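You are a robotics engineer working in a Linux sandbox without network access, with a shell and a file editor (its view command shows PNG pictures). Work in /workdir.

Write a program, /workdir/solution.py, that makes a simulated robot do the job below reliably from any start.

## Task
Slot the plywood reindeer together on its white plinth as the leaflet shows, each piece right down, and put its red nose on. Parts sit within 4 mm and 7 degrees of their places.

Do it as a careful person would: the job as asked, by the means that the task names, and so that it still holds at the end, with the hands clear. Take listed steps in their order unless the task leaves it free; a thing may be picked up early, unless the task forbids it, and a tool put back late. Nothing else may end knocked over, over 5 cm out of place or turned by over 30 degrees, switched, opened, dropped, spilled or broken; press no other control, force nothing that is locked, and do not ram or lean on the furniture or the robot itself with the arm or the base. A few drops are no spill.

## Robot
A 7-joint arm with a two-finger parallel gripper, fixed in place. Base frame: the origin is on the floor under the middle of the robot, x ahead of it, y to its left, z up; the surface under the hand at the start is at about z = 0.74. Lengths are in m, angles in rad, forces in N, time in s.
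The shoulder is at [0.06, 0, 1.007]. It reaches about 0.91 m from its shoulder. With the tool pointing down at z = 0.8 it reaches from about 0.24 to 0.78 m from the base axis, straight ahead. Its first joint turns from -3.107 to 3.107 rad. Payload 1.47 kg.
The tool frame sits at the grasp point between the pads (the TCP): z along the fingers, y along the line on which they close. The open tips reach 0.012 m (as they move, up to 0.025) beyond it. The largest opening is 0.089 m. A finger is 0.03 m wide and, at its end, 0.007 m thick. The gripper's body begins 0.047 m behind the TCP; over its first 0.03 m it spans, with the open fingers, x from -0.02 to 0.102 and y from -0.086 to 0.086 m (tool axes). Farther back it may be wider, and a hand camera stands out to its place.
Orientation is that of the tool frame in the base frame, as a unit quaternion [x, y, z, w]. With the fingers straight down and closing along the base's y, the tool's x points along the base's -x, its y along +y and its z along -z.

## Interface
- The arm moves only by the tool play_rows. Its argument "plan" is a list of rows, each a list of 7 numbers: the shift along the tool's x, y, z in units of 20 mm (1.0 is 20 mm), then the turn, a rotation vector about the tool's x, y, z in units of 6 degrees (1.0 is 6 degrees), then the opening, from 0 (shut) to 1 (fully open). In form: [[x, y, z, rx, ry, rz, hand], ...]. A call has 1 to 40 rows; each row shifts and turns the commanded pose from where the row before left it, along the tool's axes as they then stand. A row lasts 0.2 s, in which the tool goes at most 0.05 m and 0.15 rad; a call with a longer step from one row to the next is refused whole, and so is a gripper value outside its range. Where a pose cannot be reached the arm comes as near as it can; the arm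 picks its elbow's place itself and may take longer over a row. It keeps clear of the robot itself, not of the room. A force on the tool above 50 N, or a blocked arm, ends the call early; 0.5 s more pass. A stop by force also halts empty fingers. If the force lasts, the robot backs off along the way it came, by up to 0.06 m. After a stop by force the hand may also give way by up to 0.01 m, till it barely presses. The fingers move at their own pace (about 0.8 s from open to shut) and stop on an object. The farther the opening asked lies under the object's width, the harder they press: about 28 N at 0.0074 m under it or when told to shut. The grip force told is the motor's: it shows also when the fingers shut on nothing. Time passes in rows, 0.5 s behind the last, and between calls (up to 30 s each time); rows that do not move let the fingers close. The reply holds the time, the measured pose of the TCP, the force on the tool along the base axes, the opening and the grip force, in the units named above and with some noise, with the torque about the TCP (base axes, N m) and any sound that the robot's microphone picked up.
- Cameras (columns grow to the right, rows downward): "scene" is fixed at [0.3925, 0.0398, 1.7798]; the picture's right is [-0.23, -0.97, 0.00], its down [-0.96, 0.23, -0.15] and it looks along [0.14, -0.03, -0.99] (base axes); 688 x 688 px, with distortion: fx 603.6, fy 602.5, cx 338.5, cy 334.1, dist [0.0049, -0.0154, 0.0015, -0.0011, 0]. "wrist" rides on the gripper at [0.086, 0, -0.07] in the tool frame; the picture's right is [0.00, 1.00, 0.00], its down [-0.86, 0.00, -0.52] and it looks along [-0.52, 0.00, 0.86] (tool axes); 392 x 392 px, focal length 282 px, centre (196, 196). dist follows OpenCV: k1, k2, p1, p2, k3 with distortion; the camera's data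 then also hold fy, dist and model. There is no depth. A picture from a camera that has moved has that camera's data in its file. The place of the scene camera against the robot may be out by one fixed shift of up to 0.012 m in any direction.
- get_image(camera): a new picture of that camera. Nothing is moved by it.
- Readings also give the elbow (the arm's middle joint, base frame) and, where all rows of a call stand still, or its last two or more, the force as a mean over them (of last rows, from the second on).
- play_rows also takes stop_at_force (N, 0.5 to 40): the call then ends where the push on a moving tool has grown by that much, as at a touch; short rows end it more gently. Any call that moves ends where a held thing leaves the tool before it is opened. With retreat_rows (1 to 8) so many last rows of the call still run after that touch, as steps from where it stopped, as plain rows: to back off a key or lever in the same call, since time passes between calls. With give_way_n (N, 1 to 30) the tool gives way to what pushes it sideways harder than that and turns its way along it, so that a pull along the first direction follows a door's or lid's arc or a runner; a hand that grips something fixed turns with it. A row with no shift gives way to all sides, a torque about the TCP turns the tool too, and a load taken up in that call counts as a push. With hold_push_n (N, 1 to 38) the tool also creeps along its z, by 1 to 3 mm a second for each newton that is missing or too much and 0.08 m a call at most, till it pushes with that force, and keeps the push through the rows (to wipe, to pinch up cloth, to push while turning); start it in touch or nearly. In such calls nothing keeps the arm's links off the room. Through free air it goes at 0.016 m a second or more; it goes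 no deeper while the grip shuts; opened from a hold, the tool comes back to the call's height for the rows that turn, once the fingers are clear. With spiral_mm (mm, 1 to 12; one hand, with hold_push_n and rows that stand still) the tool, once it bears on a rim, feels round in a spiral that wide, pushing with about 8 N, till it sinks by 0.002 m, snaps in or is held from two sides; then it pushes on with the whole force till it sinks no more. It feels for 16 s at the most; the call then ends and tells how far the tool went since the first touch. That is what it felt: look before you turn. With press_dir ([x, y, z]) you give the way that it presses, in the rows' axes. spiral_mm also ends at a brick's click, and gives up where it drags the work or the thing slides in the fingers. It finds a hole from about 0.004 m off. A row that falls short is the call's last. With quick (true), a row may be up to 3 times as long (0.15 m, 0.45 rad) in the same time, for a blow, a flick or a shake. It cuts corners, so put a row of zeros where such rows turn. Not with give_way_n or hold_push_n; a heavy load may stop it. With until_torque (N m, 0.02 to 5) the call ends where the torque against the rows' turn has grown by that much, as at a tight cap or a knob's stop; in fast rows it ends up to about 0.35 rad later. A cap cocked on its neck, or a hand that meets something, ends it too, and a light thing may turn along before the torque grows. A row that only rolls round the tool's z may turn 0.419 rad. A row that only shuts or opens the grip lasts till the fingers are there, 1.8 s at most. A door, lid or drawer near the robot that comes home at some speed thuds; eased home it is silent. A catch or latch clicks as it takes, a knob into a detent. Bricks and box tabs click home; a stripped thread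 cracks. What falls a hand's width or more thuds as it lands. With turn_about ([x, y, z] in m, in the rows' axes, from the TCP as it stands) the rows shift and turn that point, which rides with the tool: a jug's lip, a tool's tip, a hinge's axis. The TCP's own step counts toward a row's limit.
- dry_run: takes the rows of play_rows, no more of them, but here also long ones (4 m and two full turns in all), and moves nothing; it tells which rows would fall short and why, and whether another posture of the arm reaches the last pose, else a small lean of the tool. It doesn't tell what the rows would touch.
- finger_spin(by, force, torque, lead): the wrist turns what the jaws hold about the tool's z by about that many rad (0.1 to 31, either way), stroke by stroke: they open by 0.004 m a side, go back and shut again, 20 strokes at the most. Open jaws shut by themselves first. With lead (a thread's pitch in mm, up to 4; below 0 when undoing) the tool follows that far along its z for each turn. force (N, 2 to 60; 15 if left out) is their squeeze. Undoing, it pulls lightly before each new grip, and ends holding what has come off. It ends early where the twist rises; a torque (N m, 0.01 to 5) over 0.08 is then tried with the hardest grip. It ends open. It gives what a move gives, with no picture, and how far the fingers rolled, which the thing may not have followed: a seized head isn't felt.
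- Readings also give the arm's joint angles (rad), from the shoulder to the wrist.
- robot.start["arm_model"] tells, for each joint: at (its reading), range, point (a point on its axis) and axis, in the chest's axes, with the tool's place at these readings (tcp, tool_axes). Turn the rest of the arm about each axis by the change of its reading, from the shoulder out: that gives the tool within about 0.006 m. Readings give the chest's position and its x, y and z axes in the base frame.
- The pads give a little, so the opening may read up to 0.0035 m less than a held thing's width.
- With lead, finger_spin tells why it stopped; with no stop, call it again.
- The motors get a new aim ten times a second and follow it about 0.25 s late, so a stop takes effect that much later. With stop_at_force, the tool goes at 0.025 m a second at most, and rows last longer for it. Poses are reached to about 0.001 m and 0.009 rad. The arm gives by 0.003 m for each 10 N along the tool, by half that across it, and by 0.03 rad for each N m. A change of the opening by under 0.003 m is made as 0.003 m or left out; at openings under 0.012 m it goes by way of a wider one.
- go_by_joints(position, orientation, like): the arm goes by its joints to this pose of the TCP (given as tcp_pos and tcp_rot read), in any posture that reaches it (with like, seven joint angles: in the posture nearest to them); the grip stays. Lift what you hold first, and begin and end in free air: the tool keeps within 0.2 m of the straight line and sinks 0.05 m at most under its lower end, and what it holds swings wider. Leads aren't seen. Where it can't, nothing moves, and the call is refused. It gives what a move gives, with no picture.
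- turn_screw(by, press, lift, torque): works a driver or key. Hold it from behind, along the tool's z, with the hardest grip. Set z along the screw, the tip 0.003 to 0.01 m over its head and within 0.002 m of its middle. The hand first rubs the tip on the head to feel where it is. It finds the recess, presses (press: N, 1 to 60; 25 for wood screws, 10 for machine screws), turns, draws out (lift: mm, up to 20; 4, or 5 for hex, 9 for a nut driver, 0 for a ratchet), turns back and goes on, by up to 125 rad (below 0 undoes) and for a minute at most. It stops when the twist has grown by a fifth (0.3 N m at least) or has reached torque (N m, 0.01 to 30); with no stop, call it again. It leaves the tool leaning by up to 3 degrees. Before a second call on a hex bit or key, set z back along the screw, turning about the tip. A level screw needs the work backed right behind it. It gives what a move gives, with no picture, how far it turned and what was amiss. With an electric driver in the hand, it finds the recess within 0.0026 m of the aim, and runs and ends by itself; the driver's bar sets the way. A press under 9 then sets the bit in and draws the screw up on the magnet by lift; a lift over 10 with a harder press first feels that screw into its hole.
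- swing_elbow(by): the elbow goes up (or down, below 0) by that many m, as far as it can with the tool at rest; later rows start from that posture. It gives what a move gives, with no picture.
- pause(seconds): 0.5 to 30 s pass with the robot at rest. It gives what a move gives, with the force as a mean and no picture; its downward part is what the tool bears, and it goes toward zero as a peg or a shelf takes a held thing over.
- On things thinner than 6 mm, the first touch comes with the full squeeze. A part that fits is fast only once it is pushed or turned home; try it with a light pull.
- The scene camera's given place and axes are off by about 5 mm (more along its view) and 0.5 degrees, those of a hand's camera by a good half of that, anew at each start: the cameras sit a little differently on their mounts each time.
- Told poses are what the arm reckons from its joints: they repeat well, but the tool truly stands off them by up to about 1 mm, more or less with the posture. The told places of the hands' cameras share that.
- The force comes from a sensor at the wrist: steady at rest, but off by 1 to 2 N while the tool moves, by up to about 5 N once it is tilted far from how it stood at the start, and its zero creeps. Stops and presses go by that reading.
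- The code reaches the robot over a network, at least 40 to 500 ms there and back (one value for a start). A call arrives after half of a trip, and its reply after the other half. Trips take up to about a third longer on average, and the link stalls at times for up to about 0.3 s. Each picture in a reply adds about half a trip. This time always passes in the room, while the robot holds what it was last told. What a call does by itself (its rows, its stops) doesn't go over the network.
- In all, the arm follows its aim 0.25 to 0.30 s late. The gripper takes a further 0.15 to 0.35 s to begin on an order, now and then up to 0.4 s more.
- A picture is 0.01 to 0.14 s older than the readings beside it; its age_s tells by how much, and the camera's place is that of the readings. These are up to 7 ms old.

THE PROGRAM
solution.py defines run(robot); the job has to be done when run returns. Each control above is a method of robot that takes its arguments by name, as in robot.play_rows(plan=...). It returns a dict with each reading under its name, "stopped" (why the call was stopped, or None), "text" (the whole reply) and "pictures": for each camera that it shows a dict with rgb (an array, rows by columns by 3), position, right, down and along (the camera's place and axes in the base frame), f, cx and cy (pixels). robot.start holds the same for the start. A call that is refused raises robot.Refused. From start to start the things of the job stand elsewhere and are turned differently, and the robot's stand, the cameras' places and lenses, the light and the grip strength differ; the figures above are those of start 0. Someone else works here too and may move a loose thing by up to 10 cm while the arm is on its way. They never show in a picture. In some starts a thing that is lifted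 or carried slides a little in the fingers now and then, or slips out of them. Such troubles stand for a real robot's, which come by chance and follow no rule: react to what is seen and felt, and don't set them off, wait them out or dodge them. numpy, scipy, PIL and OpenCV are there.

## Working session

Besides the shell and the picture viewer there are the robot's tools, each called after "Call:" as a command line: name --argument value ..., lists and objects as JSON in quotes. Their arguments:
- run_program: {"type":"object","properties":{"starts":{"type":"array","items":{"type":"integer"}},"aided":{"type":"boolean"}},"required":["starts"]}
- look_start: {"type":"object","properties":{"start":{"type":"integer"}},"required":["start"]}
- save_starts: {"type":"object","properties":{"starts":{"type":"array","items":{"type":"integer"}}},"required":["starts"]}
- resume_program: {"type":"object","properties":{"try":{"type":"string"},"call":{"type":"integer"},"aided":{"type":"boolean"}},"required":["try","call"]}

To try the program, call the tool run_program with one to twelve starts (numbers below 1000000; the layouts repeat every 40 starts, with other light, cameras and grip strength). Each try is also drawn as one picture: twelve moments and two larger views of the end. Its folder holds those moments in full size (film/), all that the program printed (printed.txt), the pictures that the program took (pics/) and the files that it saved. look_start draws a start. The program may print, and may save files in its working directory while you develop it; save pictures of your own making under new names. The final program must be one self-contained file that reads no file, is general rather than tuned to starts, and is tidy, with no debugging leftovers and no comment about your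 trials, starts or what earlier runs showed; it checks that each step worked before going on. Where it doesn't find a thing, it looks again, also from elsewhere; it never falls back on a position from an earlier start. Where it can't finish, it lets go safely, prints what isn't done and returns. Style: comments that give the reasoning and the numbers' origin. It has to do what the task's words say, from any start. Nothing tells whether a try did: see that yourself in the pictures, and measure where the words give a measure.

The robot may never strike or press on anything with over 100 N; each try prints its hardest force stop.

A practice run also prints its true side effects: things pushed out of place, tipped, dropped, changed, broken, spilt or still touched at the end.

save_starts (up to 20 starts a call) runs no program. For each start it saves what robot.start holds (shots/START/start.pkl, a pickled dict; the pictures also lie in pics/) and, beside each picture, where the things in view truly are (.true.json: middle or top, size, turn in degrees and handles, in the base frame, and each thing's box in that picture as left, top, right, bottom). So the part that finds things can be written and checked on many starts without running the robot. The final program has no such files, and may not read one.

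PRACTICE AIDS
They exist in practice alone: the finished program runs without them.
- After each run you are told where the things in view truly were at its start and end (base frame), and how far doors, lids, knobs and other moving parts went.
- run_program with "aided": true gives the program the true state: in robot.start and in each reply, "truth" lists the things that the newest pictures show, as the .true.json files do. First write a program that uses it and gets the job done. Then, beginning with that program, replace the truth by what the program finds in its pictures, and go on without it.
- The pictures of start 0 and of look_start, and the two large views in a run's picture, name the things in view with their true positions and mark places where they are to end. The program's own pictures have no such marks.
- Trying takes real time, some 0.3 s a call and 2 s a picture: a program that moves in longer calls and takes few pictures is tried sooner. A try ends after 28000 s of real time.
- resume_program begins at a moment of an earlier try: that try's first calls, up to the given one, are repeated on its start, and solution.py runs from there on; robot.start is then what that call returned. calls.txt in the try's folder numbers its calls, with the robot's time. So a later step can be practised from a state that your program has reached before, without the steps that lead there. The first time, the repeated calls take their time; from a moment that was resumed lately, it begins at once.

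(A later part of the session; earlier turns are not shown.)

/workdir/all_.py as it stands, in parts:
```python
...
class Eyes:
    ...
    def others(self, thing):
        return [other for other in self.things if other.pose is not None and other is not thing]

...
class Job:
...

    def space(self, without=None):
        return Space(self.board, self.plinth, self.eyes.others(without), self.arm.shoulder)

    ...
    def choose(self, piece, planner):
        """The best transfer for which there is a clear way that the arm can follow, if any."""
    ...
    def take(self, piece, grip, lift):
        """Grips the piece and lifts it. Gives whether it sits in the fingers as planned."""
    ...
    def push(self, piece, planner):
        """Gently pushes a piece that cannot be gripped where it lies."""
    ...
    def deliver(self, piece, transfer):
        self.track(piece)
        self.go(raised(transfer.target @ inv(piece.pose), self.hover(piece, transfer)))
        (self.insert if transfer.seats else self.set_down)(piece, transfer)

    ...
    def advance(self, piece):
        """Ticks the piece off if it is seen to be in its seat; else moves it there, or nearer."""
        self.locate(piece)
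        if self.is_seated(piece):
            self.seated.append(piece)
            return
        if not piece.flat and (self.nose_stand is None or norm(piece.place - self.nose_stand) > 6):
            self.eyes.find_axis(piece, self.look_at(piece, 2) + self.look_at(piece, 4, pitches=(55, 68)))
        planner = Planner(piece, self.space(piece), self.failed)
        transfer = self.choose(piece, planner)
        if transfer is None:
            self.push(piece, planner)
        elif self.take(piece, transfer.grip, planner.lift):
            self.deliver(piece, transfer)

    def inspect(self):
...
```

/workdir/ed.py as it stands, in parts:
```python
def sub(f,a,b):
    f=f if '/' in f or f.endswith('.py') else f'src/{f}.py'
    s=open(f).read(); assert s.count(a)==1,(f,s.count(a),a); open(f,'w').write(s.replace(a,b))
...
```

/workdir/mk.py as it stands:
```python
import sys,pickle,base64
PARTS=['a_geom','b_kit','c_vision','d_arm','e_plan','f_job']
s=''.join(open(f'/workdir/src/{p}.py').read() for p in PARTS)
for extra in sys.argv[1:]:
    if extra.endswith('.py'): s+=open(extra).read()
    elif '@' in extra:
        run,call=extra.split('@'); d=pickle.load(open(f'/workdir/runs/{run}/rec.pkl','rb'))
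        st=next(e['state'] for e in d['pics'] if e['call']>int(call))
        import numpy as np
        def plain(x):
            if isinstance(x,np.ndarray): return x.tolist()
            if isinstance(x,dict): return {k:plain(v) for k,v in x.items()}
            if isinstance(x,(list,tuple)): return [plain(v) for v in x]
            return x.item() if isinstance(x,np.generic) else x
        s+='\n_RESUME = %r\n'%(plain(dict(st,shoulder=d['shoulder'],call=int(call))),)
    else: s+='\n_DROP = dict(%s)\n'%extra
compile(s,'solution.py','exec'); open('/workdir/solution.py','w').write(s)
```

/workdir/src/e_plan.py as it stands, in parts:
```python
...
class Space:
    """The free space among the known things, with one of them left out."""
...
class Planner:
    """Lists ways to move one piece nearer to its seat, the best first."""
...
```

```bash
cd /workdir && cat src/c_vision.py
```

```text
# --------------------------------------------------------------------------------------------------
# Seeing
# --------------------------------------------------------------------------------------------------

# The wrist camera in the tool frame, as given; its axes are the picture's right, down and along.
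MOUNT = pose((86, 0, -70), y=-31.1, z=90)
MOUNT_ERROR = [2, 2, 4, 0.2, 0.2, 0.2]  # how far it may truly be off that, along and about its axes
ARM_ERROR = 0.5  # the tool stands off its told place by up to 1 mm
BOARD_HUE = np.array([0.22, 0.48])
SQUARE = np.ones((3, 3), np.uint8)


def hues(rgb):
    """log R/G and log G/B, which shade leaves nearly alone."""
    return -np.diff(np.log(rgb + 6), axis=-1)


def grain(rgb):
    """The steps that grain alone makes: about 3 grey levels in the dark and 3 % in the light."""
    return 3 + 0.03 * rgb.max(-1)


def colour_share(rgb, colour, white):
    """For each pixel, how surely it has the kit's colour of that name (0 to 1). Counted from
    white, the hues are: board (0.22, 0.48), brown (0.6, 0.63), red (1.5, 0), cream (0.07, 0.24)."""
    a, b = np.moveaxis(hues(rgb) - white, -1, 0)
    light = rgb.max(-1)
    redness = a - 0.45 * np.maximum(b, 0.15)  # nil for the board, in light as in shade
    if colour == "brown":
        return ramp(redness, 0.10, 0.20) * ramp(a - b, 0.55, 0.35) * ramp(light, 16, 28)
    if colour == "red":
        return ramp(a - np.maximum(b, 0), 0.35, 0.55) * ramp(light, 20, 35)
    if colour == "cream":
        yellow = b + white[1] * ramp(light, 235, 255)  # overexposure takes the cast away
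        lit = ramp(b, 0.39, 0.32) * ramp(a, 0.21, 0.15)
        shaded = 0.375 * ramp(redness, 0.05, 0.0)  # lit by the board, it cannot be told from it
        return ramp(yellow, 0.07, 0.13) * ramp(light, 40, 70) * np.maximum(lit, shaded)
    if colour == "black":
        return ramp(light, 80, 50)
    if colour == "board":
        return ramp(b, 0.22, 0.32) * ramp(redness, 0.25, 0.15) * ramp(light, 30, 50)
    return ramp(np.hypot(a, b), 0.28, 0.18) * ramp(light, 70, 120)


class Picture:
    """A wrist picture, with the pose of the tool and the fingers' opening as it was taken."""

    def __init__(self, raw, tcp, opening):
        self.rgb = raw["rgb"].astype(np.float32)
        self.f, self.centre = raw["f"], np.array([raw["cx"], raw["cy"]]) - 0.5
        # The camera's axes are told more finely than the tool's; its place less steadily.
        axes = Rotation.from_matrix(np.array([raw["right"], raw["down"], raw["along"]]).T)
        self.tool = pose(tcp)
        self.tool[:3, :3] = axes.as_matrix() @ MOUNT[:3, :3].T
        self.fingers = make_fingers(opening)
        self.shares = {}

    @cached_property
    def steps(self):
        """Per pixel, how plainly an edge passes there (0 to 1)."""
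        smooth = cv2.GaussianBlur(self.rgb, (0, 0), 0.7)
        clear = norm(np.dstack(np.gradient(smooth, axis=(0, 1))), axis=2) / grain(smooth)
        return clear / (clear + 2)

    def shifted(self, shift):
        """The same picture, taken as if from a slightly different place."""
        other = copy(self)
        other.tool = pose(shift) @ self.tool
        return other

    def shows(self, pixels, margin=0):
        last = np.array(self.rgb.shape[1::-1]) - 1
        return ((pixels >= margin) & (pixels <= last - margin)).all(-1)


def read(image, pixels, smooth=cv2.INTER_LINEAR):
    """The image's values at a table of pixel positions; nil outside it."""
    return cv2.remap(image, pixels.astype(np.float32), None, smooth)


class Eyes:
    """Finds things of known shape in wrist pictures and measures their poses."""

    def __init__(self, board, things):
        self.board, self.things = board, things
        self.mount = MOUNT
        self.white = np.array([0.03, 0.09])  # the hue of white in middling light, till it is measured
        self.dice = np.random.default_rng(0)

    def share(self, picture, colour):
        key = colour, tuple(self.white)
        if key not in picture.shares:
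            smooth = cv2.GaussianBlur(picture.rgb, (0, 0), 0.6)
            picture.shares[key] = colour_share(smooth, colour, self.white).astype(np.float32)
        return picture.shares[key]

    def eye(self, picture):
        return apply(picture.tool, self.mount[:3, 3])

    def project(self, picture, points):
        p = apply(inv(picture.tool @ self.mount), points)
        return p[..., :2] / np.maximum(p[..., 2:], 1) * picture.f + picture.centre

    def others(self, thing):
        return [other for other in self.things if other.pose is not None and other is not thing]

    def hidden(self, tool, points, things):
        """Which of the points (base frame) lie behind one of the things, with the tool at tool."""
        hidden = np.zeros(len(points), bool)
        for thing in things:
            local = inv(thing.pose_at(tool))
            eye, own = apply(local @ tool, self.mount[:3, 3]), apply(local, points)
            for solid in thing.solids:
                hidden[~hidden] = solid.hides(eye, own[~hidden])
        return hidden

    def covered(self, picture, things):
        """The pixels that the things cover."""
        mask = np.zeros(picture.rgb.shape[:2], np.uint8)
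        for thing in things:
            T = thing.pose_at(picture.tool)
            for solid in thing.solids:
                for polygon in solid.polygons(apply(inv(T), self.eye(picture))):
                    pixels = np.clip(self.project(picture, apply(T, polygon)), -9999, 9999)
                    cv2.fillPoly(mask, [pixels.round().astype(np.int32)], 1)
        return mask

    # Finding, by colour ---------------------------------------------------------------------------

    def on_table(self, picture):
        """The pixels that look down on this table; the wall and the next table are cream too."""
        rows, columns = np.indices(picture.rgb.shape[:2])
        camera = inv(self.board.pose) @ picture.tool @ self.mount
        rays = np.dstack([(np.dstack([columns, rows]) - picture.centre) / picture.f, rows * 0 + 1])
        x, y, z = np.moveaxis(rays @ camera[:3, :3].T, -1, 0)
        length = (camera[2, 3] + BOARD_THICKNESS) / np.maximum(-z, 1e-6)
        return (abs(camera[0, 3] + length * x) < TABLE_END) & (camera[1, 3] + length * y < 300)

    def evidence(self, thing, picture):
        """Per pixel: up to 1 where it has the thing's colour, -0.6 where not, and 0 where the
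        fingers, another piece or the leaflet may hide it or be mistaken for it."""
        rivals = [other for other in self.others(thing) if other.colour not in ("white", "board")]
        free = 1 - cv2.dilate(self.covered(picture, [picture.fingers, *rivals]), SQUARE)
        # Where two colours meet, a line of mixed pixels may have the thing's colour: drop it.
        share = cv2.morphologyEx(self.share(picture, thing.colour), cv2.MORPH_OPEN, SQUARE)
        return (1.6 * share - 0.6) * free * self.on_table(picture)

    def top_view(self, pictures, images, xs, ys, height):
        """The images' mean on a level plane, as a table over xs and ys; 0 where none shows it."""
        points = lattice(xs, ys, [height]).reshape(len(xs), len(ys), 3)
        total = count = 0
        for picture, image in zip(pictures, images):
            pixels = self.project(picture, points)
            free = 1 - self.covered(picture, [picture.fingers]).astype(np.float32)
            total, count = total + read(image * free, pixels), count + read(free, pixels)
        return total / np.maximum(count, 1)

    def find_slab(self, thing, pictures, height):
        """Puts the thing on the level patch of its colour and size that has other colours all
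        round it. Its x points to the robot's right, its y away from the robot."""
        cell, (length, width) = 5.0, thing.shapes[0].high / 5.0
        xs, ys = np.arange(150, 1000, cell), np.arange(-700, 700, cell)
        shares = [self.share(picture, thing.colour) for picture in pictures]
        image, best = self.top_view(pictures, shares, xs, ys, height), -np.inf
        offsets = np.arange(-int(1.3 * length) - 5, int(1.3 * length) + 6)
        grid = lattice(offsets, offsets, [0]).reshape(len(offsets), -1, 3)
        for yaw in np.arange(-180, 0, 2):
            x, y, _ = np.moveaxis(abs(apply(pose(z=-yaw), grid)), -1, 0)
            outside = np.maximum(x - length, y - width)
            inner, ring = outside < 0, (outside >= 0) & (outside < 5)
            match = cv2.filter2D(image, -1, inner / inner.sum() - ring / ring.sum())
            if match.max() > best:
                best, (i, j) = match.max(), np.unravel_index(match.argmax(), match.shape)
                thing.pose = pose((xs[i], ys[j], height), z=yaw)
        return best

    def balance_white(self, pictures):
        """Takes the colour cast from the board, since the white plinth is often overexposed."""
        pixels = [picture.rgb[self.covered(picture, [self.board]) * self.share(picture, "board") > 0.5]
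                  for picture in pictures]
        self.white = np.median(hues(np.vstack(pixels)), 0) - BOARD_HUE

    def guesses(self, piece, pictures, places):
        """Starts for a search, at those of the places that have the piece's colour in all pictures
        that show them: poses upright, lying flat and turned anyhow, each lot with its spread."""
        votes = np.zeros(len(places))
        for picture in pictures:
            wide = cv2.dilate(self.evidence(piece, picture), SQUARE)
            seen = np.concatenate([read(wide, self.project(picture, part[None]))[0]
                                   for part in np.array_split(places, len(places) // 30000 + 1)])
            votes += np.where(seen < 0, 3 * seen, seen)
        if votes.max() < 0.5:
            return []
        chance, count, lots = ramp(votes / votes.max(), 0.3, 1) ** 2, 4000, []
        for tilts, sway in ((np.zeros((count, 3)), 0),
                            (self.dice.choice([-90, 90], (count, 1)) * [1, 0, 0], 0),
                            (Rotation.random(count, self.dice).as_rotvec(degrees=True), 12)):
            middles = self.dice.choice(places, count, p=chance / chance.sum())
            spins = twisted(np.c_[middles, self.dice.uniform(0, 360, (count, 1)) * UP])
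            poses = spins @ twisted(np.c_[0 * tilts, tilts]) @ pose(-piece.middle)
            lots.append((poses, np.array([8, 8, 8, sway, sway, 12])))
        return lots if piece.flat else lots[:1]

    def overlap(self, thing, poses, pictures, images):
        """For each pose, the sum of the images over the pixels that the thing would cover."""
        (points, areas), total = thing.patches, 0
        for picture, image in zip(pictures, images):
            T = inv(picture.tool @ self.mount) @ poses
            p = apply(T, points)
            depth = np.maximum(p[..., 2], 30)
            size = np.maximum(-dot(areas @ np.swapaxes(T[:, :3, :3], 1, 2), p), 0) / depth ** 3
            pixels = p[..., :2] / depth[..., None] * picture.f + picture.centre
            total = total + dot(size, read(image, pixels)) * picture.f ** 2
        return total

    def climb(self, piece, poses, spread, pictures, sharp):
        """Improves the best of the poses by ever smaller random steps about the piece's middle
        (spread: three shifts and three turns), and gives the few that end best."""
        soft = [cv2.GaussianBlur(image, (0, 0), 1.5) for image in sharp]
        scores = self.overlap(piece, poses, pictures, soft)
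        for scale, count, images in ((1, 24, soft), (0.5, 12, soft), (0.25, 6, sharp), (0.12, 3, sharp)):
            poses = piece.distinct(poses[np.argsort(-scores)[:600]], count)
            for _ in range(4):
                steps = self.dice.normal(size=(len(poses), 40, 6)) * spread * scale
                steps[:, 0] = 0
                middles = twisted(np.c_[apply(poses, piece.middle), np.zeros((len(poses), 3))])
                trials = middles[:, None] @ twisted(steps) @ (inv(middles) @ poses)[:, None]
                tried = self.overlap(piece, trials.reshape(-1, 4, 4), pictures, images).reshape(-1, 40)
                poses, scores = trials[np.arange(len(poses)), tried.argmax(1)], tried.max(1)
        return poses[scores > 0.7 * scores.max()]

    def search(self, piece, pictures, lots, possible):
        """Gives the piece the possible pose, reached from any of the lots of starts, that best
        agrees with the pictures in both colour and edges. Gives the share of edges that agree."""
        sharp = [self.evidence(piece, picture) for picture in pictures]
        results = [(0.0, 0.0, piece.pose)]
        for poses, spread in lots:
            for piece.pose in self.climb(piece, poses, spread, pictures, sharp):
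                agreement = self.fit([piece], pictures, 0.4 * spread + 0.5, about=pose(piece.place))
                score = sum((image * self.covered(picture, [piece])).sum()
                            for picture, image in zip(pictures, sharp))
                if possible(piece):
                    results.append((agreement * score, agreement, piece.pose))
        _, agreement, piece.pose = max(results, key=lambda result: result[0])
        return agreement

    # Measuring, by edges --------------------------------------------------------------------------

    def visible_edges(self, thing, picture):
        """Edge points (the thing's frame), their pixels, outward normals there, silhouette flags."""
        T = thing.pose_at(picture.tool)
        eye = apply(inv(T), self.eye(picture))
        point, out, rim = map(np.concatenate, zip(*(shape.edges(eye) for shape in thing.shapes)))
        pixels, sight = self.project(picture, apply(T, point)), unit(eye - point)
        others = [other for other in (*self.others(thing), picture.fingers) if other is not thing]
        # Both sides of an edge must be in sight, or another thing's edge would be taken for it.
        keep = picture.shows(pixels, 5)
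        keep[keep] = ~self.hidden(picture.tool, apply(T, point + 0.8 * out)[keep], [*others, thing])
        keep[keep] = ~self.hidden(picture.tool, apply(T, point - out + 1.5 * sight)[keep], others)
        point, out, rim, pixels = point[keep], out[keep], rim[keep], pixels[keep]
        along = np.cross(out, sight[keep])
        normals = unit(self.project(picture, apply(T, point + 0.1 * along)) - pixels)[:, ::-1] * [1, -1]
        outward = self.project(picture, apply(T, point + 0.1 * out)) - pixels
        return point, pixels, normals * np.sign(dot(normals, outward))[:, None], rim

    def find_edges(self, picture, colour, pixels, normals, rim, reach):
        """Looks along each normal, up to reach pixels each way, for a step that has the thing's
        colour on its inner side. Gives its offset, and how much to trust it (0 to 1)."""
        s = np.arange(-reach - 2.5, reach + 2.6, 0.5)
        line = pixels[:, None] + s[:, None] * normals[:, None]
        aside = (normals[:, ::-1] * [1, -1])[:, None]
        rgb = sum(read(picture.rgb, line + k * aside, cv2.INTER_CUBIC) for k in (-1, 0, 1)) / 3
        share = read(self.share(picture, colour), line)
        step = norm(rgb[:, 5:-3] - rgb[:, 3:-5], axis=2)
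        before, here, after = step[:, :-2], step[:, 1:-1], step[:, 2:]
        inner, outer, s = share[:, 1:-9], share[:, 9:-1], s[5:-5]
        clear = here / grain(rgb[:, 5:-5])
        trust = clear ** 2 / (clear ** 2 + 4) * (clear > 0.8) * (here >= before) * (here > after)
        trust *= np.where(rim[:, None], (0.15 + 0.85 * inner) * (1 - 0.6 * outer), 0.4 * inner * outer)
        rows, best = np.arange(len(pixels)), (trust * here ** 0.5 * np.exp(-(s / reach) ** 2)).argmax(1)
        a, b, c = before[rows, best], here[rows, best], after[rows, best]
        peak = np.clip((a - c) / np.minimum(2 * (a - 2 * b + c), -1e-6), -0.5, 0.5)
        return s[best] + 0.5 * peak, trust[rows, best]

    def calibrate(self, pictures):
        """The camera sits up to 5 mm off its given place. The open fingers, which stand still in
        all pictures, seem to be off by as much the other way. Gives the share of edges that agree."""
        still = copy(pictures[0])
        still.rgb, still.shares = np.mean([picture.rgb for picture in pictures], 0), {}
        still.fingers, self.mount = make_fingers(OPEN), MOUNT
        agreement = self.fit([still.fingers], [still], MOUNT_ERROR, (24, 12, 5, 2, 2), about=MOUNT)
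        self.mount = inv(still.fingers.pose) @ MOUNT
        return agreement

    def fit(self, group, pictures, sigma, reaches=(6, 3, 2), about=None):
        """Moves the things of the group, as one, till their edges lie on those in the pictures.

        sigma tells how well the pose was known before: three shifts and three turns, in the frame
        about (the first thing's, if left out). Gives the share of the visible silhouette that was
        found in its place."""
        about = group[0].pose if about is None else about
        before = [thing.pose for thing in group]
        # Further unknowns: glare, which moves all edges of a bright thing outward (px), and the
        # arm's own error, which shifts each of several pictures in its own way.
        sigma = np.r_[sigma, 0.5, np.full(3 * len(pictures), ARM_ERROR if len(pictures) > 1 else 1e-3)]
        x, agreement = np.zeros(len(sigma)), 0.0

        def misses(x):
            move = about @ twisted(x[:6]) @ inv(about)
            return np.concatenate([dot(self.project(view, apply(parent @ move, points)) - found, normals)
                                   for view, parent, points, found, normals in seen]) + x[6] * rim

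        for reach in reaches:
            seen, marks = [], []
            for index, shift in enumerate(x[7:].reshape(-1, 3)):
                view = pictures[index].shifted(-about[:3, :3] @ shift)
                for thing, first in zip(group, before):
                    points, pixels, normals, rim = self.visible_edges(thing, view)
                    if len(points):
                        offset, trust = self.find_edges(view, thing.colour, pixels, normals, rim, reach)
                        seen.append((view, view.tool if thing.held else np.eye(4), apply(first, points),
                                     pixels + offset[:, None] * normals, normals))
                        marks.append(np.c_[trust, rim, np.full(len(rim), index)])
            if not seen:
                return 0.0
            trust, rim, source = np.vstack(marks).T
            miss = misses(x)
            slopes = np.stack([(misses(x + 0.01 * e) - miss) / 0.01 for e in np.eye(len(x))[:7]], 1)
            slopes = np.hstack([slopes, *(slopes[:, :3] * (source == index)[:, None]
                                          for index in range(len(pictures)))])
            # An edge is found to 0.2 px, but its neighbours share its error: each counts as 1 px.
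            change = np.zeros(len(x))
            for width in np.geomspace(reach, reach / 4, 6):
                weight = trust / (1 + ((miss + slopes @ change) / width) ** 2) ** 2
                normal = slopes.T @ (weight[:, None] * slopes) + np.diag(sigma ** -2.0)
                change = -np.linalg.solve(normal, slopes.T @ (weight * miss) + x / sigma ** 2)
            x = x + change
            for thing, first in zip(group, before):
                thing.pose = about @ twisted(x[:6]) @ inv(about) @ first
            good = (abs(miss + slopes @ change) < 1.0) & (trust > 0.2)
            agreement = good @ rim / max(rim.sum(), 20)
        return agreement

    def find_slide(self, piece, before, now):
        """How the held piece has slid and turned between the pads from one picture to the other,
        as a pose in the tool frame. A held plate is seen edge on, too thin to be fitted anew; but
        the steps of shade at its corners can be followed."""
        points, pixels, normals, rim = self.visible_edges(piece, before)
        offset, trust = self.find_edges(before, piece.colour, pixels, normals, rim, 3)
        useful = (abs(normals[:, 1]) > 0.5) & (trust > 0.05)  # only edges across the fingers tell
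        if not useful.any():
            return np.eye(4)
        points, found = apply(piece.pose, points[useful]), (pixels + offset[:, None] * normals)[useful]
        # It is gravity that moves the piece, with the hand as it stood then, now, or in between.
        fall, blend, turn = lattice(spaced(0, 45, 0.5), (0, 0.5, 1), spaced(-20, 20, 1) * piece.flat).T
        down = unit(-(np.outer(blend, now.tool[2, :3]) + np.outer(1 - blend, before.tool[2, :3])) * [1, 0, 1])
        pads = pose((0, 0, fingertip(PLY) - 10))
        moves = pads @ twisted(np.c_[fall[:, None] * down, np.outer(turn, [0, 1, 0])]) @ inv(pads)
        lever = np.cross(piece.place - pads[:3, 3], down)[:, 1] * np.sign(turn)
        doubt = 0.08 * (fall + abs(turn) > 0) + 0.004 * fall + np.where(lever > 6, 0.01, 0.05) * abs(turn)
        flow = self.project(now, apply(now.tool @ moves, points)) - self.project(now, apply(now.tool, points))
        plain = read(before.steps, found[None])[0]
        match = np.minimum(read(now.steps, found + flow), 1.1 * plain) @ plain / (plain @ plain)
        return moves[(match - doubt).argmax()]

    def flat_score(self, nose, picture, axes):
        """For each axis, how well a flat across it explains the nose's outline. The outline's
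        middle and size are fitted anew for each axis, since the flat has biased them."""
        points, pixels, normals, rim = self.visible_edges(nose, picture)
        offset, trust = self.find_edges(picture, nose.colour, pixels, normals, rim, 6)
        sight = self.eye(picture) - nose.place
        offset = offset + NOSE.cut(axes, unit(sight), unit(points - NOSE.centre)) * picture.f / norm(sight)
        terms, miss = np.c_[normals, np.ones(len(rim))], offset - np.median(offset, 1)[:, None]
        for _ in range(3):
            weighted = (trust / (1 + miss ** 2))[:, None] * terms.T
            amounts = np.linalg.solve(weighted @ terms + 0.1 * np.eye(3), weighted @ offset[..., None])
            miss = offset - (terms @ amounts)[..., 0]
        return -np.log1p((miss / 0.5) ** 2) @ trust

    def hole_score(self, nose, picture, axes):
        """For each axis, how much darker the place of the hole is than the smooth shading of the
        ball would make it. A hole is at least a third darker; a fifth counts as nothing."""
        def in_sight(normals):
            points = nose.place + NOSE.radius * normals
            return ~self.hidden(picture.tool, points, [*self.others(nose), picture.fingers])

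        def terms(normals):
            return np.c_[normals, normals[:, 2] ** 2, np.ones(len(normals))]

        red, sight = np.log(picture.rgb[..., 0] + 10), unit(self.eye(picture) - nose.place)
        front = all_round(600)
        front = front[(front @ sight > 0.35) & in_sight(front)]
        if len(front) < 20:
            return 0
        light = read(red, self.project(picture, nose.place + NOSE.radius * front[None]))[0]
        weight = np.ones(len(front))
        for _ in range(5):  # highlights and the hole itself get ever less weight
            shading = np.linalg.lstsq(terms(front) * weight[:, None], light * weight, rcond=None)[0]
            weight = 1 / (1 + ((terms(front) @ shading - light) / 0.08) ** 2)
        holes = apply(tipped(axes), np.vstack([circle(NOSE.hole, 10), circle(NOSE.hole / 2, 5)]) - NOSE.centre)
        dark = (terms(-axes) @ shading)[:, None] - read(red, self.project(picture, nose.place + holes))
        return (np.clip(dark, -0.1, 0.6).mean(1) - 0.2) * np.maximum(-axes @ sight - 0.1, 0) * in_sight(-axes)

    def find_axis(self, nose, pictures):
        """Turns the nose about its centre till it explains the pictures: seen from the side its
        flat cuts the round outline, and from the front its hole is dark. On a level floor it
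        either stands on the flat, which spans 36 degrees round the axis, or leans well beyond it."""
        axes = all_round(1500)
        axes = np.vstack([UP, axes[angle_between(axes, UP) > 45]])
        centre, score = nose.place, np.zeros(len(axes))
        for picture in pictures:
            nose.pose = pose(centre - NOSE.centre)
            if self.fit([nose], [picture], [1.5, 1.5, 1.5, 0.01, 0.01, 0.01], (4, 2, 2)) > 0.3:
                # A plain flat scores about 20 and a plain hole 0.3; this weighs them alike.
                score += self.flat_score(nose, picture, axes) + 60 * self.hole_score(nose, picture, axes)
        nose.pose = pose(centre) @ tipped(axes[score.argmax()]) @ pose(-NOSE.centre)
```

```bash
cd /workdir && cat ed.py fake.py | head -60 && python3 - <<'E'
from ed import *
sub('f_job','''    def space(self, without=None):
        return Space(self.board, self.plinth, self.eyes.others(without), self.arm.shoulder)''','''    def space(self, without=None, at_need=False):
        return Space(self.board, self.plinth, self.eyes.others(without), self.arm.shoulder, at_need)''')
sub('f_job','''        planner = Planner(piece, self.space(piece), self.failed)
        transfer = self.choose(piece, planner)
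        if transfer is None:
            self.push(piece, planner)
        elif self.take(piece, transfer.grip, planner.lift):
            self.deliver(piece, transfer)
''','''        for at_need in (False, True):
            planner = Planner(piece, self.space(piece, at_need), self.failed)
            transfer = self.choose(piece, planner)
            if transfer:
                break
        if transfer is None:
            self.push(piece, planner)
        elif self.take(piece, transfer.grip, planner.lift):
            self.deliver(piece, transfer)
''')
E
python3 fake.py 2>&1 | tail -30
```

```text
def sub(f,a,b):
    f=f if '/' in f or f.endswith('.py') else f'src/{f}.py'
    s=open(f).read(); assert s.count(a)==1,(f,s.count(a),a); open(f,'w').write(s.replace(a,b))
def between_marks(f,a,b,new):
    f=f if '/' in f or f.endswith('.py') else f'src/{f}.py'
    s=open(f).read(); assert s.count(a)==1,(f,s.count(a),a); i=s.index(a); j=s.index(b,i) if b else len(s); open(f,'w').write(s[:i]+new+s[j:])
from dev import *
def world(px,py,upto):
    board,plinth,pieces=make_kit()
    X=lambda x,y,z=0,h=749:pose((px+x,py+y,h),z=z)
    board.pose=X(55,0,-90); plinth.pose=X(0,0,-90,775)
    for p,T in zip(pieces,(X(-15,265),X(-15,325),X(115,274.5,-90),X(-15,-255),X(-15,-320),X(-15,-190),X(105,-225,0,757))): p.pose=T
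    racks=make_racks(board,plinth,pieces); lf=make_leaflet(board); racks.pose=lf.pose=board.pose
    for p in pieces[:upto]: p.pose=p.parent.pose@p.seat
    return board,plinth,pieces,[board,plinth,*pieces,racks,lf]
SH=np.array([60.,0,1007])
def desc(T):
    sw,sp=swing_and_spin(T); z=T[:3,2]
    return f"tcp{T[:3,3].round()} spin{sp:.0f} lean{norm(sw):.0f}{'v' if T[2,0]<-.05 else '^'} to{heading(z):.0f}"
def tell(piece,tr,pl):
    g=tr.grip; a=piece.pose@g.pose; b=tr.target@g.pose; sp=pl.space
    po=lambda T:tuple(int(x) for x in sp.posture(T)[2:])
    return f"{'SEAT' if tr.seats else 'rest'} w{g.width} c{g.cost:.0f} tip{apply(g.pose,[0,0,fingertip(g.width)]).round()} | {desc(a)} {po(a)} -> {desc(b)} {po(b)} short {pl.shortfall(g,tr.target,tr.seats)} tilt{angle_between(tr.target[:3,2],UP):.0f}"
if __name__=='__main__':
  for px,py in ((582,-90),(582,10),(582,110),(632,60)):
    for k in range(7):
        board,plinth,pieces,things=world(px,py,k); p=pieces[k]; t0=time.time()
        pl=Planner(p,Space(board,plinth,[t for t in things[1:] if t is not p],SH)); tr=next(pl.transfers(),None); t1=time.time()
        g=tr.grip
        path=pl.space.route(raised(p.pose@g.pose,LIFT),raised(tr.target@g.pose,p.travel+HOVER),g.width,apply(inv(g.pose),p.skin))
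        print(p.name,tell(p,tr,pl),round(t1-t0,1),path and (len(path),int(max(T[2,3] for T in path))),round(time.time()-t1,1))
front legs SEAT w9.0 c0 tip[-0.  0. 45.] | tcp[567. 175. 819.] spin-17 lean0^ to180 (184, 44, 0) -> tcp[ 582. -135.  833.] spin13 lean0^ to180 (180, 46, 0) short 0.0 tilt0 0.1 (18, 884) 0.1
hind legs SEAT w9.0 c0 tip[-0.  0. 45.] | tcp[567. 235. 819.] spin-23 lean0^ to180 (162, 46, 0) -> tcp[582. -45. 833.] spin4 lean0^ to180 (195, 45, 0) short 0.0 tilt0 0.1 (17, 884) 0.1
body SEAT w9.0 c0 tip[ 2.  0. 21.] | tcp[697. 182. 795.] spin75 lean0^ to-90 (61, 57, 0) -> tcp[582. -92. 867.] spin99 lean0^ to-90 (182, 50, 0) short 0.0 tilt0 0.1 (20, 950) 0.1
saddle SEAT w9.0 c0 tip[-21.   0.  14.] | tcp[ 541. -345.  788.] spin33 lean10^ to0 (165, 33, 10) -> tcp[556. -82. 880.] spin8 lean10^ to0 (249, 36, 2) short 0.0 tilt0 0.1 (23, 1016) 0.1
ears SEAT w9.0 c0 tip[-23.   0.  12.] | tcp[ 544. -410.  785.] spin37 lean0^ to180 (90, 51, 0) -> tcp[ 559. -150.  961.] spin15 lean0^ to180 (160, 64, 0) short 0.0 tilt0 0.1 (22, 1023) 0.0
antlers SEAT w9.0 c0 tip[-22.   0.  32.] | tcp[ 545. -280.  806.] spin27 lean0^ to180 (162, 45, 0) -> tcp[ 560. -175.  978.] spin17 lean0^ to180 (145, 67, 0) short 0.0 tilt0 0.1 (18, 1043) 0.1
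nose SEAT w21.0 c0 tip[-0.  0.  2.] | tcp[ 687. -315.  783.] spin-5 lean0^ to150 (22, 65, 0) -> tcp[ 582. -212.  951.] spin-70 lean0^ to90 (125, 65, 0) short 0.0 tilt0 0.2 (21, 1002) 0.0
front legs SEAT w9.0 c0 tip[-0.  0. 45.] | tcp[567. 275. 819.] spin-26 lean0^ to180 (144, 48, 0) -> tcp[582. -35. 833.] spin3 lean0^ to180 (195, 45, 0) short 0.0 tilt0 0.1 (18, 884) 0.1
hind legs SEAT w9.0 c0 tip[-0.  0. 45.] | tcp[567. 335. 819.] spin-31 lean0^ to180 (114, 52, 0) -> tcp[582.  55. 833.] spin-5 lean0^ to180 (194, 45, 0) short 0.0 tilt0 0.1 (17, 884) 0.1
body SEAT w9.0 c0 tip[ 2.  0. 21.] | tcp[697. 282. 795.] spin68 lean0^ to-90 (27, 65, 0) -> tcp[582.   8. 867.] spin89 lean0^ to-90 (190, 50, 0) short 0.0 tilt0 0.1 (20, 950) 0.1
saddle SEAT w9.0 c6 tip[21.  0. 14.] | tcp[ 593. -245.  788.] spin22 lean10v to180 (97, 61, 4) -> tcp[608.  18. 880.] spin-2 lean10v to180 (117, 69, 0) short 0.0 tilt0 0.1 (23, 1016) 0.1
ears SEAT w9.0 c0 tip[-23.   0.  12.] | tcp[ 544. -310.  785.] spin30 lean0^ to180 (149, 44, 0) -> tcp[559. -50. 961.] spin5 lean0^ to180 (178, 63, 0) short 0.0 tilt0 0.1 (22, 1023) 0.0
antlers SEAT w9.0 c0 tip[-22.   0.  32.] | tcp[ 545. -180.  806.] spin18 lean0^ to180 (205, 41, 0) -> tcp[560. -75. 978.] spin8 lean0^ to180 (167, 66, 0) short 0.0 tilt0 0.1 (18, 1043) 0.1
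nose SEAT w21.0 c0 tip[-0.  0.  2.] | tcp[ 687. -215.  783.] spin2 lean0^ to165 (61, 56, 0) -> tcp[ 582. -112.  951.] spin-79 lean0^ to90 (152, 63, 0) short 0.0 tilt0 0.2 (23, 1002) 0.0
front legs SEAT w9.0 c0 tip[-0.  0. 45.] | tcp[567. 375. 819.] spin-33 lean0^ to180 (91, 55, 0) -> tcp[582.  65. 833.] spin-6 lean0^ to180 (193, 45, 0) short 0.0 tilt0 0.1 (18, 884) 0.1
hind legs SEAT w9.0 c0 tip[-0.  0. 45.] | tcp[567. 435. 819.] spin-37 lean0^ to180 (54, 61, 0) -> tcp[582. 155. 833.] spin-15 lean0^ to180 (174, 47, 0) short 0.0 tilt0 0.1 (17, 884) 0.1
body SEAT w9.0 c12 tip[57.  0. 77.] | tcp[697. 319. 849.] spin65 lean20^ to90 (40, 59, 21) -> tcp[582.  45. 921.] spin86 lean20^ to90 (174, 60, 23) short 0.0 tilt0 0.1 (20, 1004) 0.1
saddle SEAT w9.0 c6 tip[21.  0. 14.] | tcp[ 593. -145.  788.] spin14 lean10v to180 (129, 57, 2) -> tcp[608. 118. 880.] spin-11 lean10v to180 (106, 70, 2) short 0.0 tilt0 0.1 (23, 1016) 0.1
ears SEAT w9.0 c0 tip[-23.   0.  12.] | tcp[ 544. -210.  785.] spin21 lean0^ to180 (196, 39, 0) -> tcp[559.  50. 961.] spin-5 lean0^ to180 (178, 63, 0) short 0.0 tilt0 0.1 (22, 1023) 0.0
antlers SEAT w9.0 c0 tip[-22.   0.  32.] | tcp[545. -80. 806.] spin8 lean0^ to180 (230, 39, 0) -> tcp[560.  25. 978.] spin-3 lean0^ to180 (171, 65, 0) short 0.0 tilt0 0.1 (18, 1043) 0.1
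nose SEAT w21.0 c0 tip[-0.  0.  2.] | tcp[ 687. -115.  783.] spin-5 lean0^ to165 (87, 52, 0) -> tcp[582. -12. 951.] spin-89 lean0^ to90 (163, 62, 0) short 0.0 tilt0 0.2 (23, 1002) 0.0
front legs SEAT w9.0 c0 tip[-0.  0. 45.] | tcp[617. 325. 819.] spin-28 lean0^ to180 (77, 57, 0) -> tcp[632.  15. 833.] spin-1 lean0^ to180 (147, 49, 0) short 0.0 tilt0 0.1 (18, 884) 0.1
hind legs SEAT w9.0 c0 tip[-0.  0. 45.] | tcp[617. 385. 819.] spin-32 lean0^ to180 (45, 63, 0) -> tcp[632. 105. 833.] spin-9 lean0^ to180 (138, 50, 0) short 0.0 tilt0 0.1 (17, 884) 0.1
body SEAT w9.0 c12 tip[55.  0. 77.] | tcp[747. 267. 848.] spin70 lean30^ to90 (19, 65, 32) -> tcp[632.  -7. 920.] spin91 lean30^ to90 (116, 70, 31) short 0.0 tilt0 0.1 (20, 1003) 0.1
saddle SEAT w9.0 c6 tip[21.  0. 14.] | tcp[ 643. -195.  788.] spin17 lean10v to180 (67, 66, 3) -> tcp[658.  68. 880.] spin-6 lean10v to180 (65, 76, 1) short 0.0 tilt0 0.1 (23, 1016) 0.1
ears SEAT w9.0 c0 tip[-23.   0.  12.] | tcp[ 594. -260.  785.] spin24 lean0^ to180 (130, 46, 0) -> tcp[609.  -0. 961.] spin0 lean0^ to180 (135, 66, 0) short 0.0 tilt0 0.1 (22, 1023) 0.0
antlers SEAT w9.0 c0 tip[-22.   0.  32.] | tcp[ 595. -130.  806.] spin12 lean0^ to180 (172, 44, 0) -> tcp[610. -25. 978.] spin2 lean0^ to180 (126, 68, 0) short 0.0 tilt0 0.1 (18, 1043) 0.1
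nose SEAT w21.0 c0 tip[-0.  0.  2.] | tcp[ 737. -165.  783.] spin-2 lean0^ to165 (27, 63, 0) -> tcp[632. -62. 951.] spin-84 lean0^ to90 (114, 66, 0) short 0.0 tilt0 0.2 (23, 1002) 0.0
```

```bash
cd /workdir && python3 mk.py harness.py && cp -r src src_bak3
```

```text
(no output)
```

Call:
run_program --starts '[15,16,18,19,20,22,23,24]' --aided true

```text
start 15: the program ran to its end; ended at 3507 s after 1909 calls; force stops 0; side effects: none; picture: runs/032_start15/film.png
truly, at the start (base frame, m): pair of reindeer legs middle [0.567, 0.335, 0.8], turned -90.0 degrees; pair of reindeer legs middle [0.567, 0.275, 0.8], turned -90.0 degrees; reindeer body middle [0.697, 0.262, 0.812], turned -90.0 degrees; reindeer saddle middle [0.567, -0.245, 0.772], turned -90.0 degrees; reindeer ears middle [0.567, -0.31, 0.764], turned -90.0 degrees; reindeer antlers middle [0.567, -0.18, 0.794], turned -90.0 degrees; reindeer nose middle [0.687, -0.215, 0.766], turned -90.0 degrees; reindeer plinth middle [0.582, 0.01, 0.762], turned -90.0 degrees; reindeer work board middle [0.637, 0.01, 0.752], turned -90.0 degrees
truly, at the end (base frame, m): pair of reindeer legs middle [0.581, 0.054, 0.814], turned -90.0 degrees; pair of reindeer legs middle [0.582, -0.036, 0.814], turned 90.0 degrees; reindeer body middle [0.582, -0.013, 0.884], turned -90.0 degrees; reindeer saddle middle [0.582, 0.018, 0.865], turned -90.0 degrees; reindeer ears middle [0.403, -0.291, 0.755], turned 45.0 degrees; reindeer antlers middle [0.567, -0.18, 0.794], turned -90.0 degrees; reindeer plinth middle [0.581, 0.009, 0.762], turned -90.0 degrees; reindeer work board middle [0.637, 0.01, 0.752], turned -90.0 degrees; reindeer leaflet middle [0.9, 0.029, 0.873], turned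 -90.0 degrees
Setback: the piece slipped out of the fingers
Setback: the piece slipped out of the fingers
Setback: the piece slipped out of the fingers
Setback: the piece slipped out of the fingers
Setback: the piece slipped out of the fingers
Not done. Not in place: ears, antlers, nose

start 16: the program ran to its end; ended at 462 s after 261 calls; force stops 0; side effects: none; picture: runs/032_start16/film.png
truly, at the start (base frame, m): pair of reindeer legs middle [0.567, 0.235, 0.8], turned -90.0 degrees; pair of reindeer legs middle [0.567, 0.175, 0.8], turned -90.0 degrees; reindeer body middle [0.697, 0.162, 0.812], turned -90.0 degrees; reindeer saddle middle [0.567, -0.345, 0.772], turned -90.0 degrees; reindeer ears middle [0.567, -0.41, 0.764], turned -90.0 degrees; reindeer antlers middle [0.567, -0.28, 0.794], turned -90.0 degrees; reindeer nose middle [0.687, -0.315, 0.766], turned -90.0 degrees
truly, at the end (base frame, m): pair of reindeer legs middle [0.581, -0.045, 0.814], turned -90.0 degrees; pair of reindeer legs middle [0.582, -0.135, 0.814], turned -90.0 degrees; reindeer body middle [0.581, -0.112, 0.884], turned -90.0 degrees; reindeer saddle middle [0.582, -0.082, 0.865], turned -90.0 degrees; reindeer ears middle [0.582, -0.15, 0.94], turned -90.0 degrees; reindeer antlers middle [0.582, -0.174, 0.967], turned -89.0 degrees; reindeer nose middle [0.582, -0.212, 0.934], turned -149.0 degrees; reindeer plinth middle [0.582, -0.09, 0.762], turned -90.0 degrees; reindeer work board middle [0.638, -0.091, 0.752], turned -90.0 degrees; reindeer leaflet middle [0.899, -0.096, 0.873], turned -91.0 degrees
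The reindeer is finished.

start 18: the program ran to its end; ended at 461 s after 260 calls; force stops 0; side effects: none; picture: runs/032_start18/film.png
truly, at the start (base frame, m): pair of reindeer legs middle [0.567, 0.335, 0.8], turned -90.0 degrees; pair of reindeer legs middle [0.567, 0.275, 0.8], turned -90.0 degrees; reindeer body middle [0.697, 0.262, 0.812], turned -90.0 degrees; reindeer saddle middle [0.567, -0.245, 0.772], turned -90.0 degrees; reindeer ears middle [0.567, -0.31, 0.764], turned -90.0 degrees; reindeer antlers middle [0.567, -0.18, 0.794], turned -90.0 degrees; reindeer nose middle [0.687, -0.215, 0.766], turned -90.0 degrees; reindeer plinth middle [0.582, 0.01, 0.762], turned -90.0 degrees
truly, at the end (base frame, m): pair of reindeer legs middle [0.582, 0.055, 0.814], turned -90.0 degrees; pair of reindeer legs middle [0.582, -0.035, 0.814], turned -90.0 degrees; reindeer body middle [0.582, -0.013, 0.884], turned -90.0 degrees; reindeer saddle middle [0.582, 0.018, 0.865], turned -90.0 degrees; reindeer ears middle [0.582, -0.05, 0.94], turned -90.0 degrees; reindeer antlers middle [0.582, -0.074, 0.967], turned -91.0 degrees; reindeer nose middle [0.582, -0.113, 0.934], turned -153.0 degrees; reindeer plinth middle [0.582, 0.01, 0.762], turned -90.0 degrees; reindeer work board middle [0.637, 0.01, 0.752], turned -90.0 degrees; reindeer leaflet middle [0.898, -0.036, 0.873], turned -90.0 degrees
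The reindeer is finished.

start 19: the program ran to its end; ended at 496 s after 304 calls; force stops 0; side effects: none; picture: runs/032_start19/film.png
truly, at the start (base frame, m): pair of reindeer legs middle [0.567, 0.335, 0.8], turned -90.0 degrees; pair of reindeer legs middle [0.567, 0.275, 0.8], turned -90.0 degrees; reindeer body middle [0.697, 0.262, 0.812], turned -90.0 degrees; reindeer saddle middle [0.567, -0.245, 0.772], turned -90.0 degrees; reindeer ears middle [0.567, -0.31, 0.764], turned -90.0 degrees; reindeer antlers middle [0.567, -0.18, 0.794], turned -90.0 degrees; reindeer nose middle [0.687, -0.215, 0.766], turned -90.0 degrees
truly, at the end (base frame, m): pair of reindeer legs middle [0.582, 0.055, 0.814], turned -90.0 degrees; pair of reindeer legs middle [0.582, -0.035, 0.814], turned -90.0 degrees; reindeer body middle [0.583, -0.013, 0.884], turned -90.0 degrees; reindeer saddle middle [0.583, 0.017, 0.865], turned -90.0 degrees; reindeer ears middle [0.583, -0.05, 0.94], turned -90.0 degrees; reindeer antlers middle [0.582, -0.074, 0.967], turned -90.0 degrees; reindeer nose middle [0.582, -0.113, 0.934], turned -154.0 degrees; reindeer plinth middle [0.582, 0.01, 0.762], turned -90.0 degrees; reindeer work board middle [0.637, 0.01, 0.752], turned -90.0 degrees; reindeer leaflet middle [0.897, 0.024, 0.873], turned -90.0 degrees
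Setback: the piece slipped out of the fingers
The reindeer is finished.

start 20: the program ran to its end; ended at 679 s after 326 calls; force stops 0; side effects: none; picture: runs/032_start20/film.png
truly, at the start (base frame, m): pair of reindeer legs middle [0.617, 0.385, 0.8], turned -90.0 degrees; pair of reindeer legs middle [0.617, 0.325, 0.8], turned -90.0 degrees; reindeer body middle [0.747, 0.312, 0.812], turned -90.0 degrees; reindeer saddle middle [0.617, -0.195, 0.772], turned -90.0 degrees; reindeer ears middle [0.617, -0.26, 0.764], turned -90.0 degrees; reindeer antlers middle [0.617, -0.13, 0.794], turned -90.0 degrees; reindeer nose middle [0.737, -0.165, 0.766], turned -90.0 degrees
truly, at the end (base frame, m): pair of reindeer legs middle [0.631, 0.105, 0.814], turned -90.0 degrees; pair of reindeer legs middle [0.631, 0.015, 0.814], turned -90.0 degrees; reindeer body middle [0.631, 0.037, 0.884], turned -90.0 degrees; reindeer saddle middle [0.631, 0.067, 0.865], turned -90.0 degrees; reindeer ears middle [0.631, 0.0, 0.94], turned -90.0 degrees; reindeer antlers middle [0.631, -0.025, 0.967], turned -90.0 degrees; reindeer nose middle [0.63, -0.063, 0.934], turned -152.0 degrees; reindeer plinth middle [0.631, 0.06, 0.762], turned -90.0 degrees; reindeer work board middle [0.687, 0.06, 0.752], turned -90.0 degrees
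Setback: the piece slipped out of the fingers
The reindeer is finished.

start 22: the program ran to its end; ended at 538 s after 346 calls; force stops 0; side effects: none; picture: runs/032_start22/film.png
truly, at the start (base frame, m): pair of reindeer legs middle [0.617, 0.385, 0.8], turned -90.0 degrees; pair of reindeer legs middle [0.617, 0.325, 0.8], turned -90.0 degrees; reindeer body middle [0.747, 0.312, 0.812], turned -90.0 degrees; reindeer saddle middle [0.617, -0.195, 0.772], turned -90.0 degrees; reindeer ears middle [0.617, -0.26, 0.764], turned -90.0 degrees; reindeer antlers middle [0.617, -0.13, 0.794], turned -90.0 degrees; reindeer nose middle [0.737, -0.165, 0.766], turned -90.0 degrees
truly, at the end (base frame, m): pair of reindeer legs middle [0.631, 0.105, 0.814], turned -90.0 degrees; pair of reindeer legs middle [0.631, 0.015, 0.814], turned -90.0 degrees; reindeer body middle [0.631, 0.037, 0.884], turned -90.0 degrees; reindeer saddle middle [0.631, 0.067, 0.865], turned -90.0 degrees; reindeer ears middle [0.631, 0.0, 0.94], turned -90.0 degrees; reindeer antlers middle [0.632, -0.024, 0.967], turned -90.0 degrees; reindeer nose middle [0.631, -0.063, 0.934], turned -158.0 degrees; reindeer plinth middle [0.631, 0.06, 0.762], turned -90.0 degrees; reindeer work board middle [0.687, 0.06, 0.752], turned -90.0 degrees
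Setback: the ears does not go into its slot
The reindeer is finished.

start 23: the program ran to its end; ended at 453 s after 260 calls; force stops 0; side effects: none; picture: runs/032_start23/film.png
truly, at the start (base frame, m): pair of reindeer legs middle [0.617, 0.335, 0.8], turned -90.0 degrees; pair of reindeer legs middle [0.617, 0.275, 0.8], turned -90.0 degrees; reindeer body middle [0.747, 0.262, 0.812], turned -90.0 degrees; reindeer saddle middle [0.617, -0.245, 0.772], turned -90.0 degrees; reindeer ears middle [0.617, -0.31, 0.764], turned -90.0 degrees; reindeer antlers middle [0.617, -0.18, 0.794], turned -90.0 degrees; reindeer nose middle [0.737, -0.215, 0.766], turned -90.0 degrees
truly, at the end (base frame, m): pair of reindeer legs middle [0.632, 0.055, 0.814], turned -90.0 degrees; pair of reindeer legs middle [0.632, -0.035, 0.814], turned -90.0 degrees; reindeer body middle [0.632, -0.013, 0.884], turned -90.0 degrees; reindeer saddle middle [0.632, 0.018, 0.865], turned -90.0 degrees; reindeer ears middle [0.632, -0.05, 0.94], turned -90.0 degrees; reindeer antlers middle [0.632, -0.074, 0.967], turned -91.0 degrees; reindeer nose middle [0.632, -0.113, 0.934], turned 9.0 degrees; reindeer plinth middle [0.632, 0.01, 0.762], turned -90.0 degrees; reindeer work board middle [0.687, 0.01, 0.752], turned -90.0 degrees
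The reindeer is finished.

start 24: the program ran to its end; ended at 534 s after 286 calls; force stops 0; side effects: none; picture: runs/032_start24/film.png
truly, at the start (base frame, m): pair of reindeer legs middle [0.567, 0.335, 0.8], turned -90.0 degrees; pair of reindeer legs middle [0.567, 0.275, 0.8], turned -90.0 degrees; reindeer body middle [0.697, 0.262, 0.812], turned -90.0 degrees; reindeer saddle middle [0.567, -0.245, 0.772], turned -90.0 degrees; reindeer ears middle [0.567, -0.31, 0.764], turned -90.0 degrees; reindeer antlers middle [0.567, -0.18, 0.794], turned -90.0 degrees; reindeer nose middle [0.687, -0.215, 0.766], turned -90.0 degrees; reindeer plinth middle [0.582, 0.01, 0.762], turned -90.0 degrees
truly, at the end (base frame, m): pair of reindeer legs middle [0.582, 0.055, 0.814], turned -90.0 degrees; pair of reindeer legs middle [0.582, -0.035, 0.814], turned -90.0 degrees; reindeer body middle [0.582, -0.013, 0.884], turned -90.0 degrees; reindeer saddle middle [0.582, 0.018, 0.865], turned -90.0 degrees; reindeer ears middle [0.582, -0.05, 0.94], turned -90.0 degrees; reindeer antlers middle [0.582, -0.074, 0.967], turned -90.0 degrees; reindeer nose middle [0.582, -0.113, 0.934], turned -156.0 degrees; reindeer plinth middle [0.582, 0.01, 0.762], turned -90.0 degrees; reindeer work board middle [0.637, 0.01, 0.752], turned -90.0 degrees; reindeer leaflet middle [0.892, 0.01, 0.873], turned -90.0 degrees
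Setback: the antlers was not found
The reindeer is finished.
```

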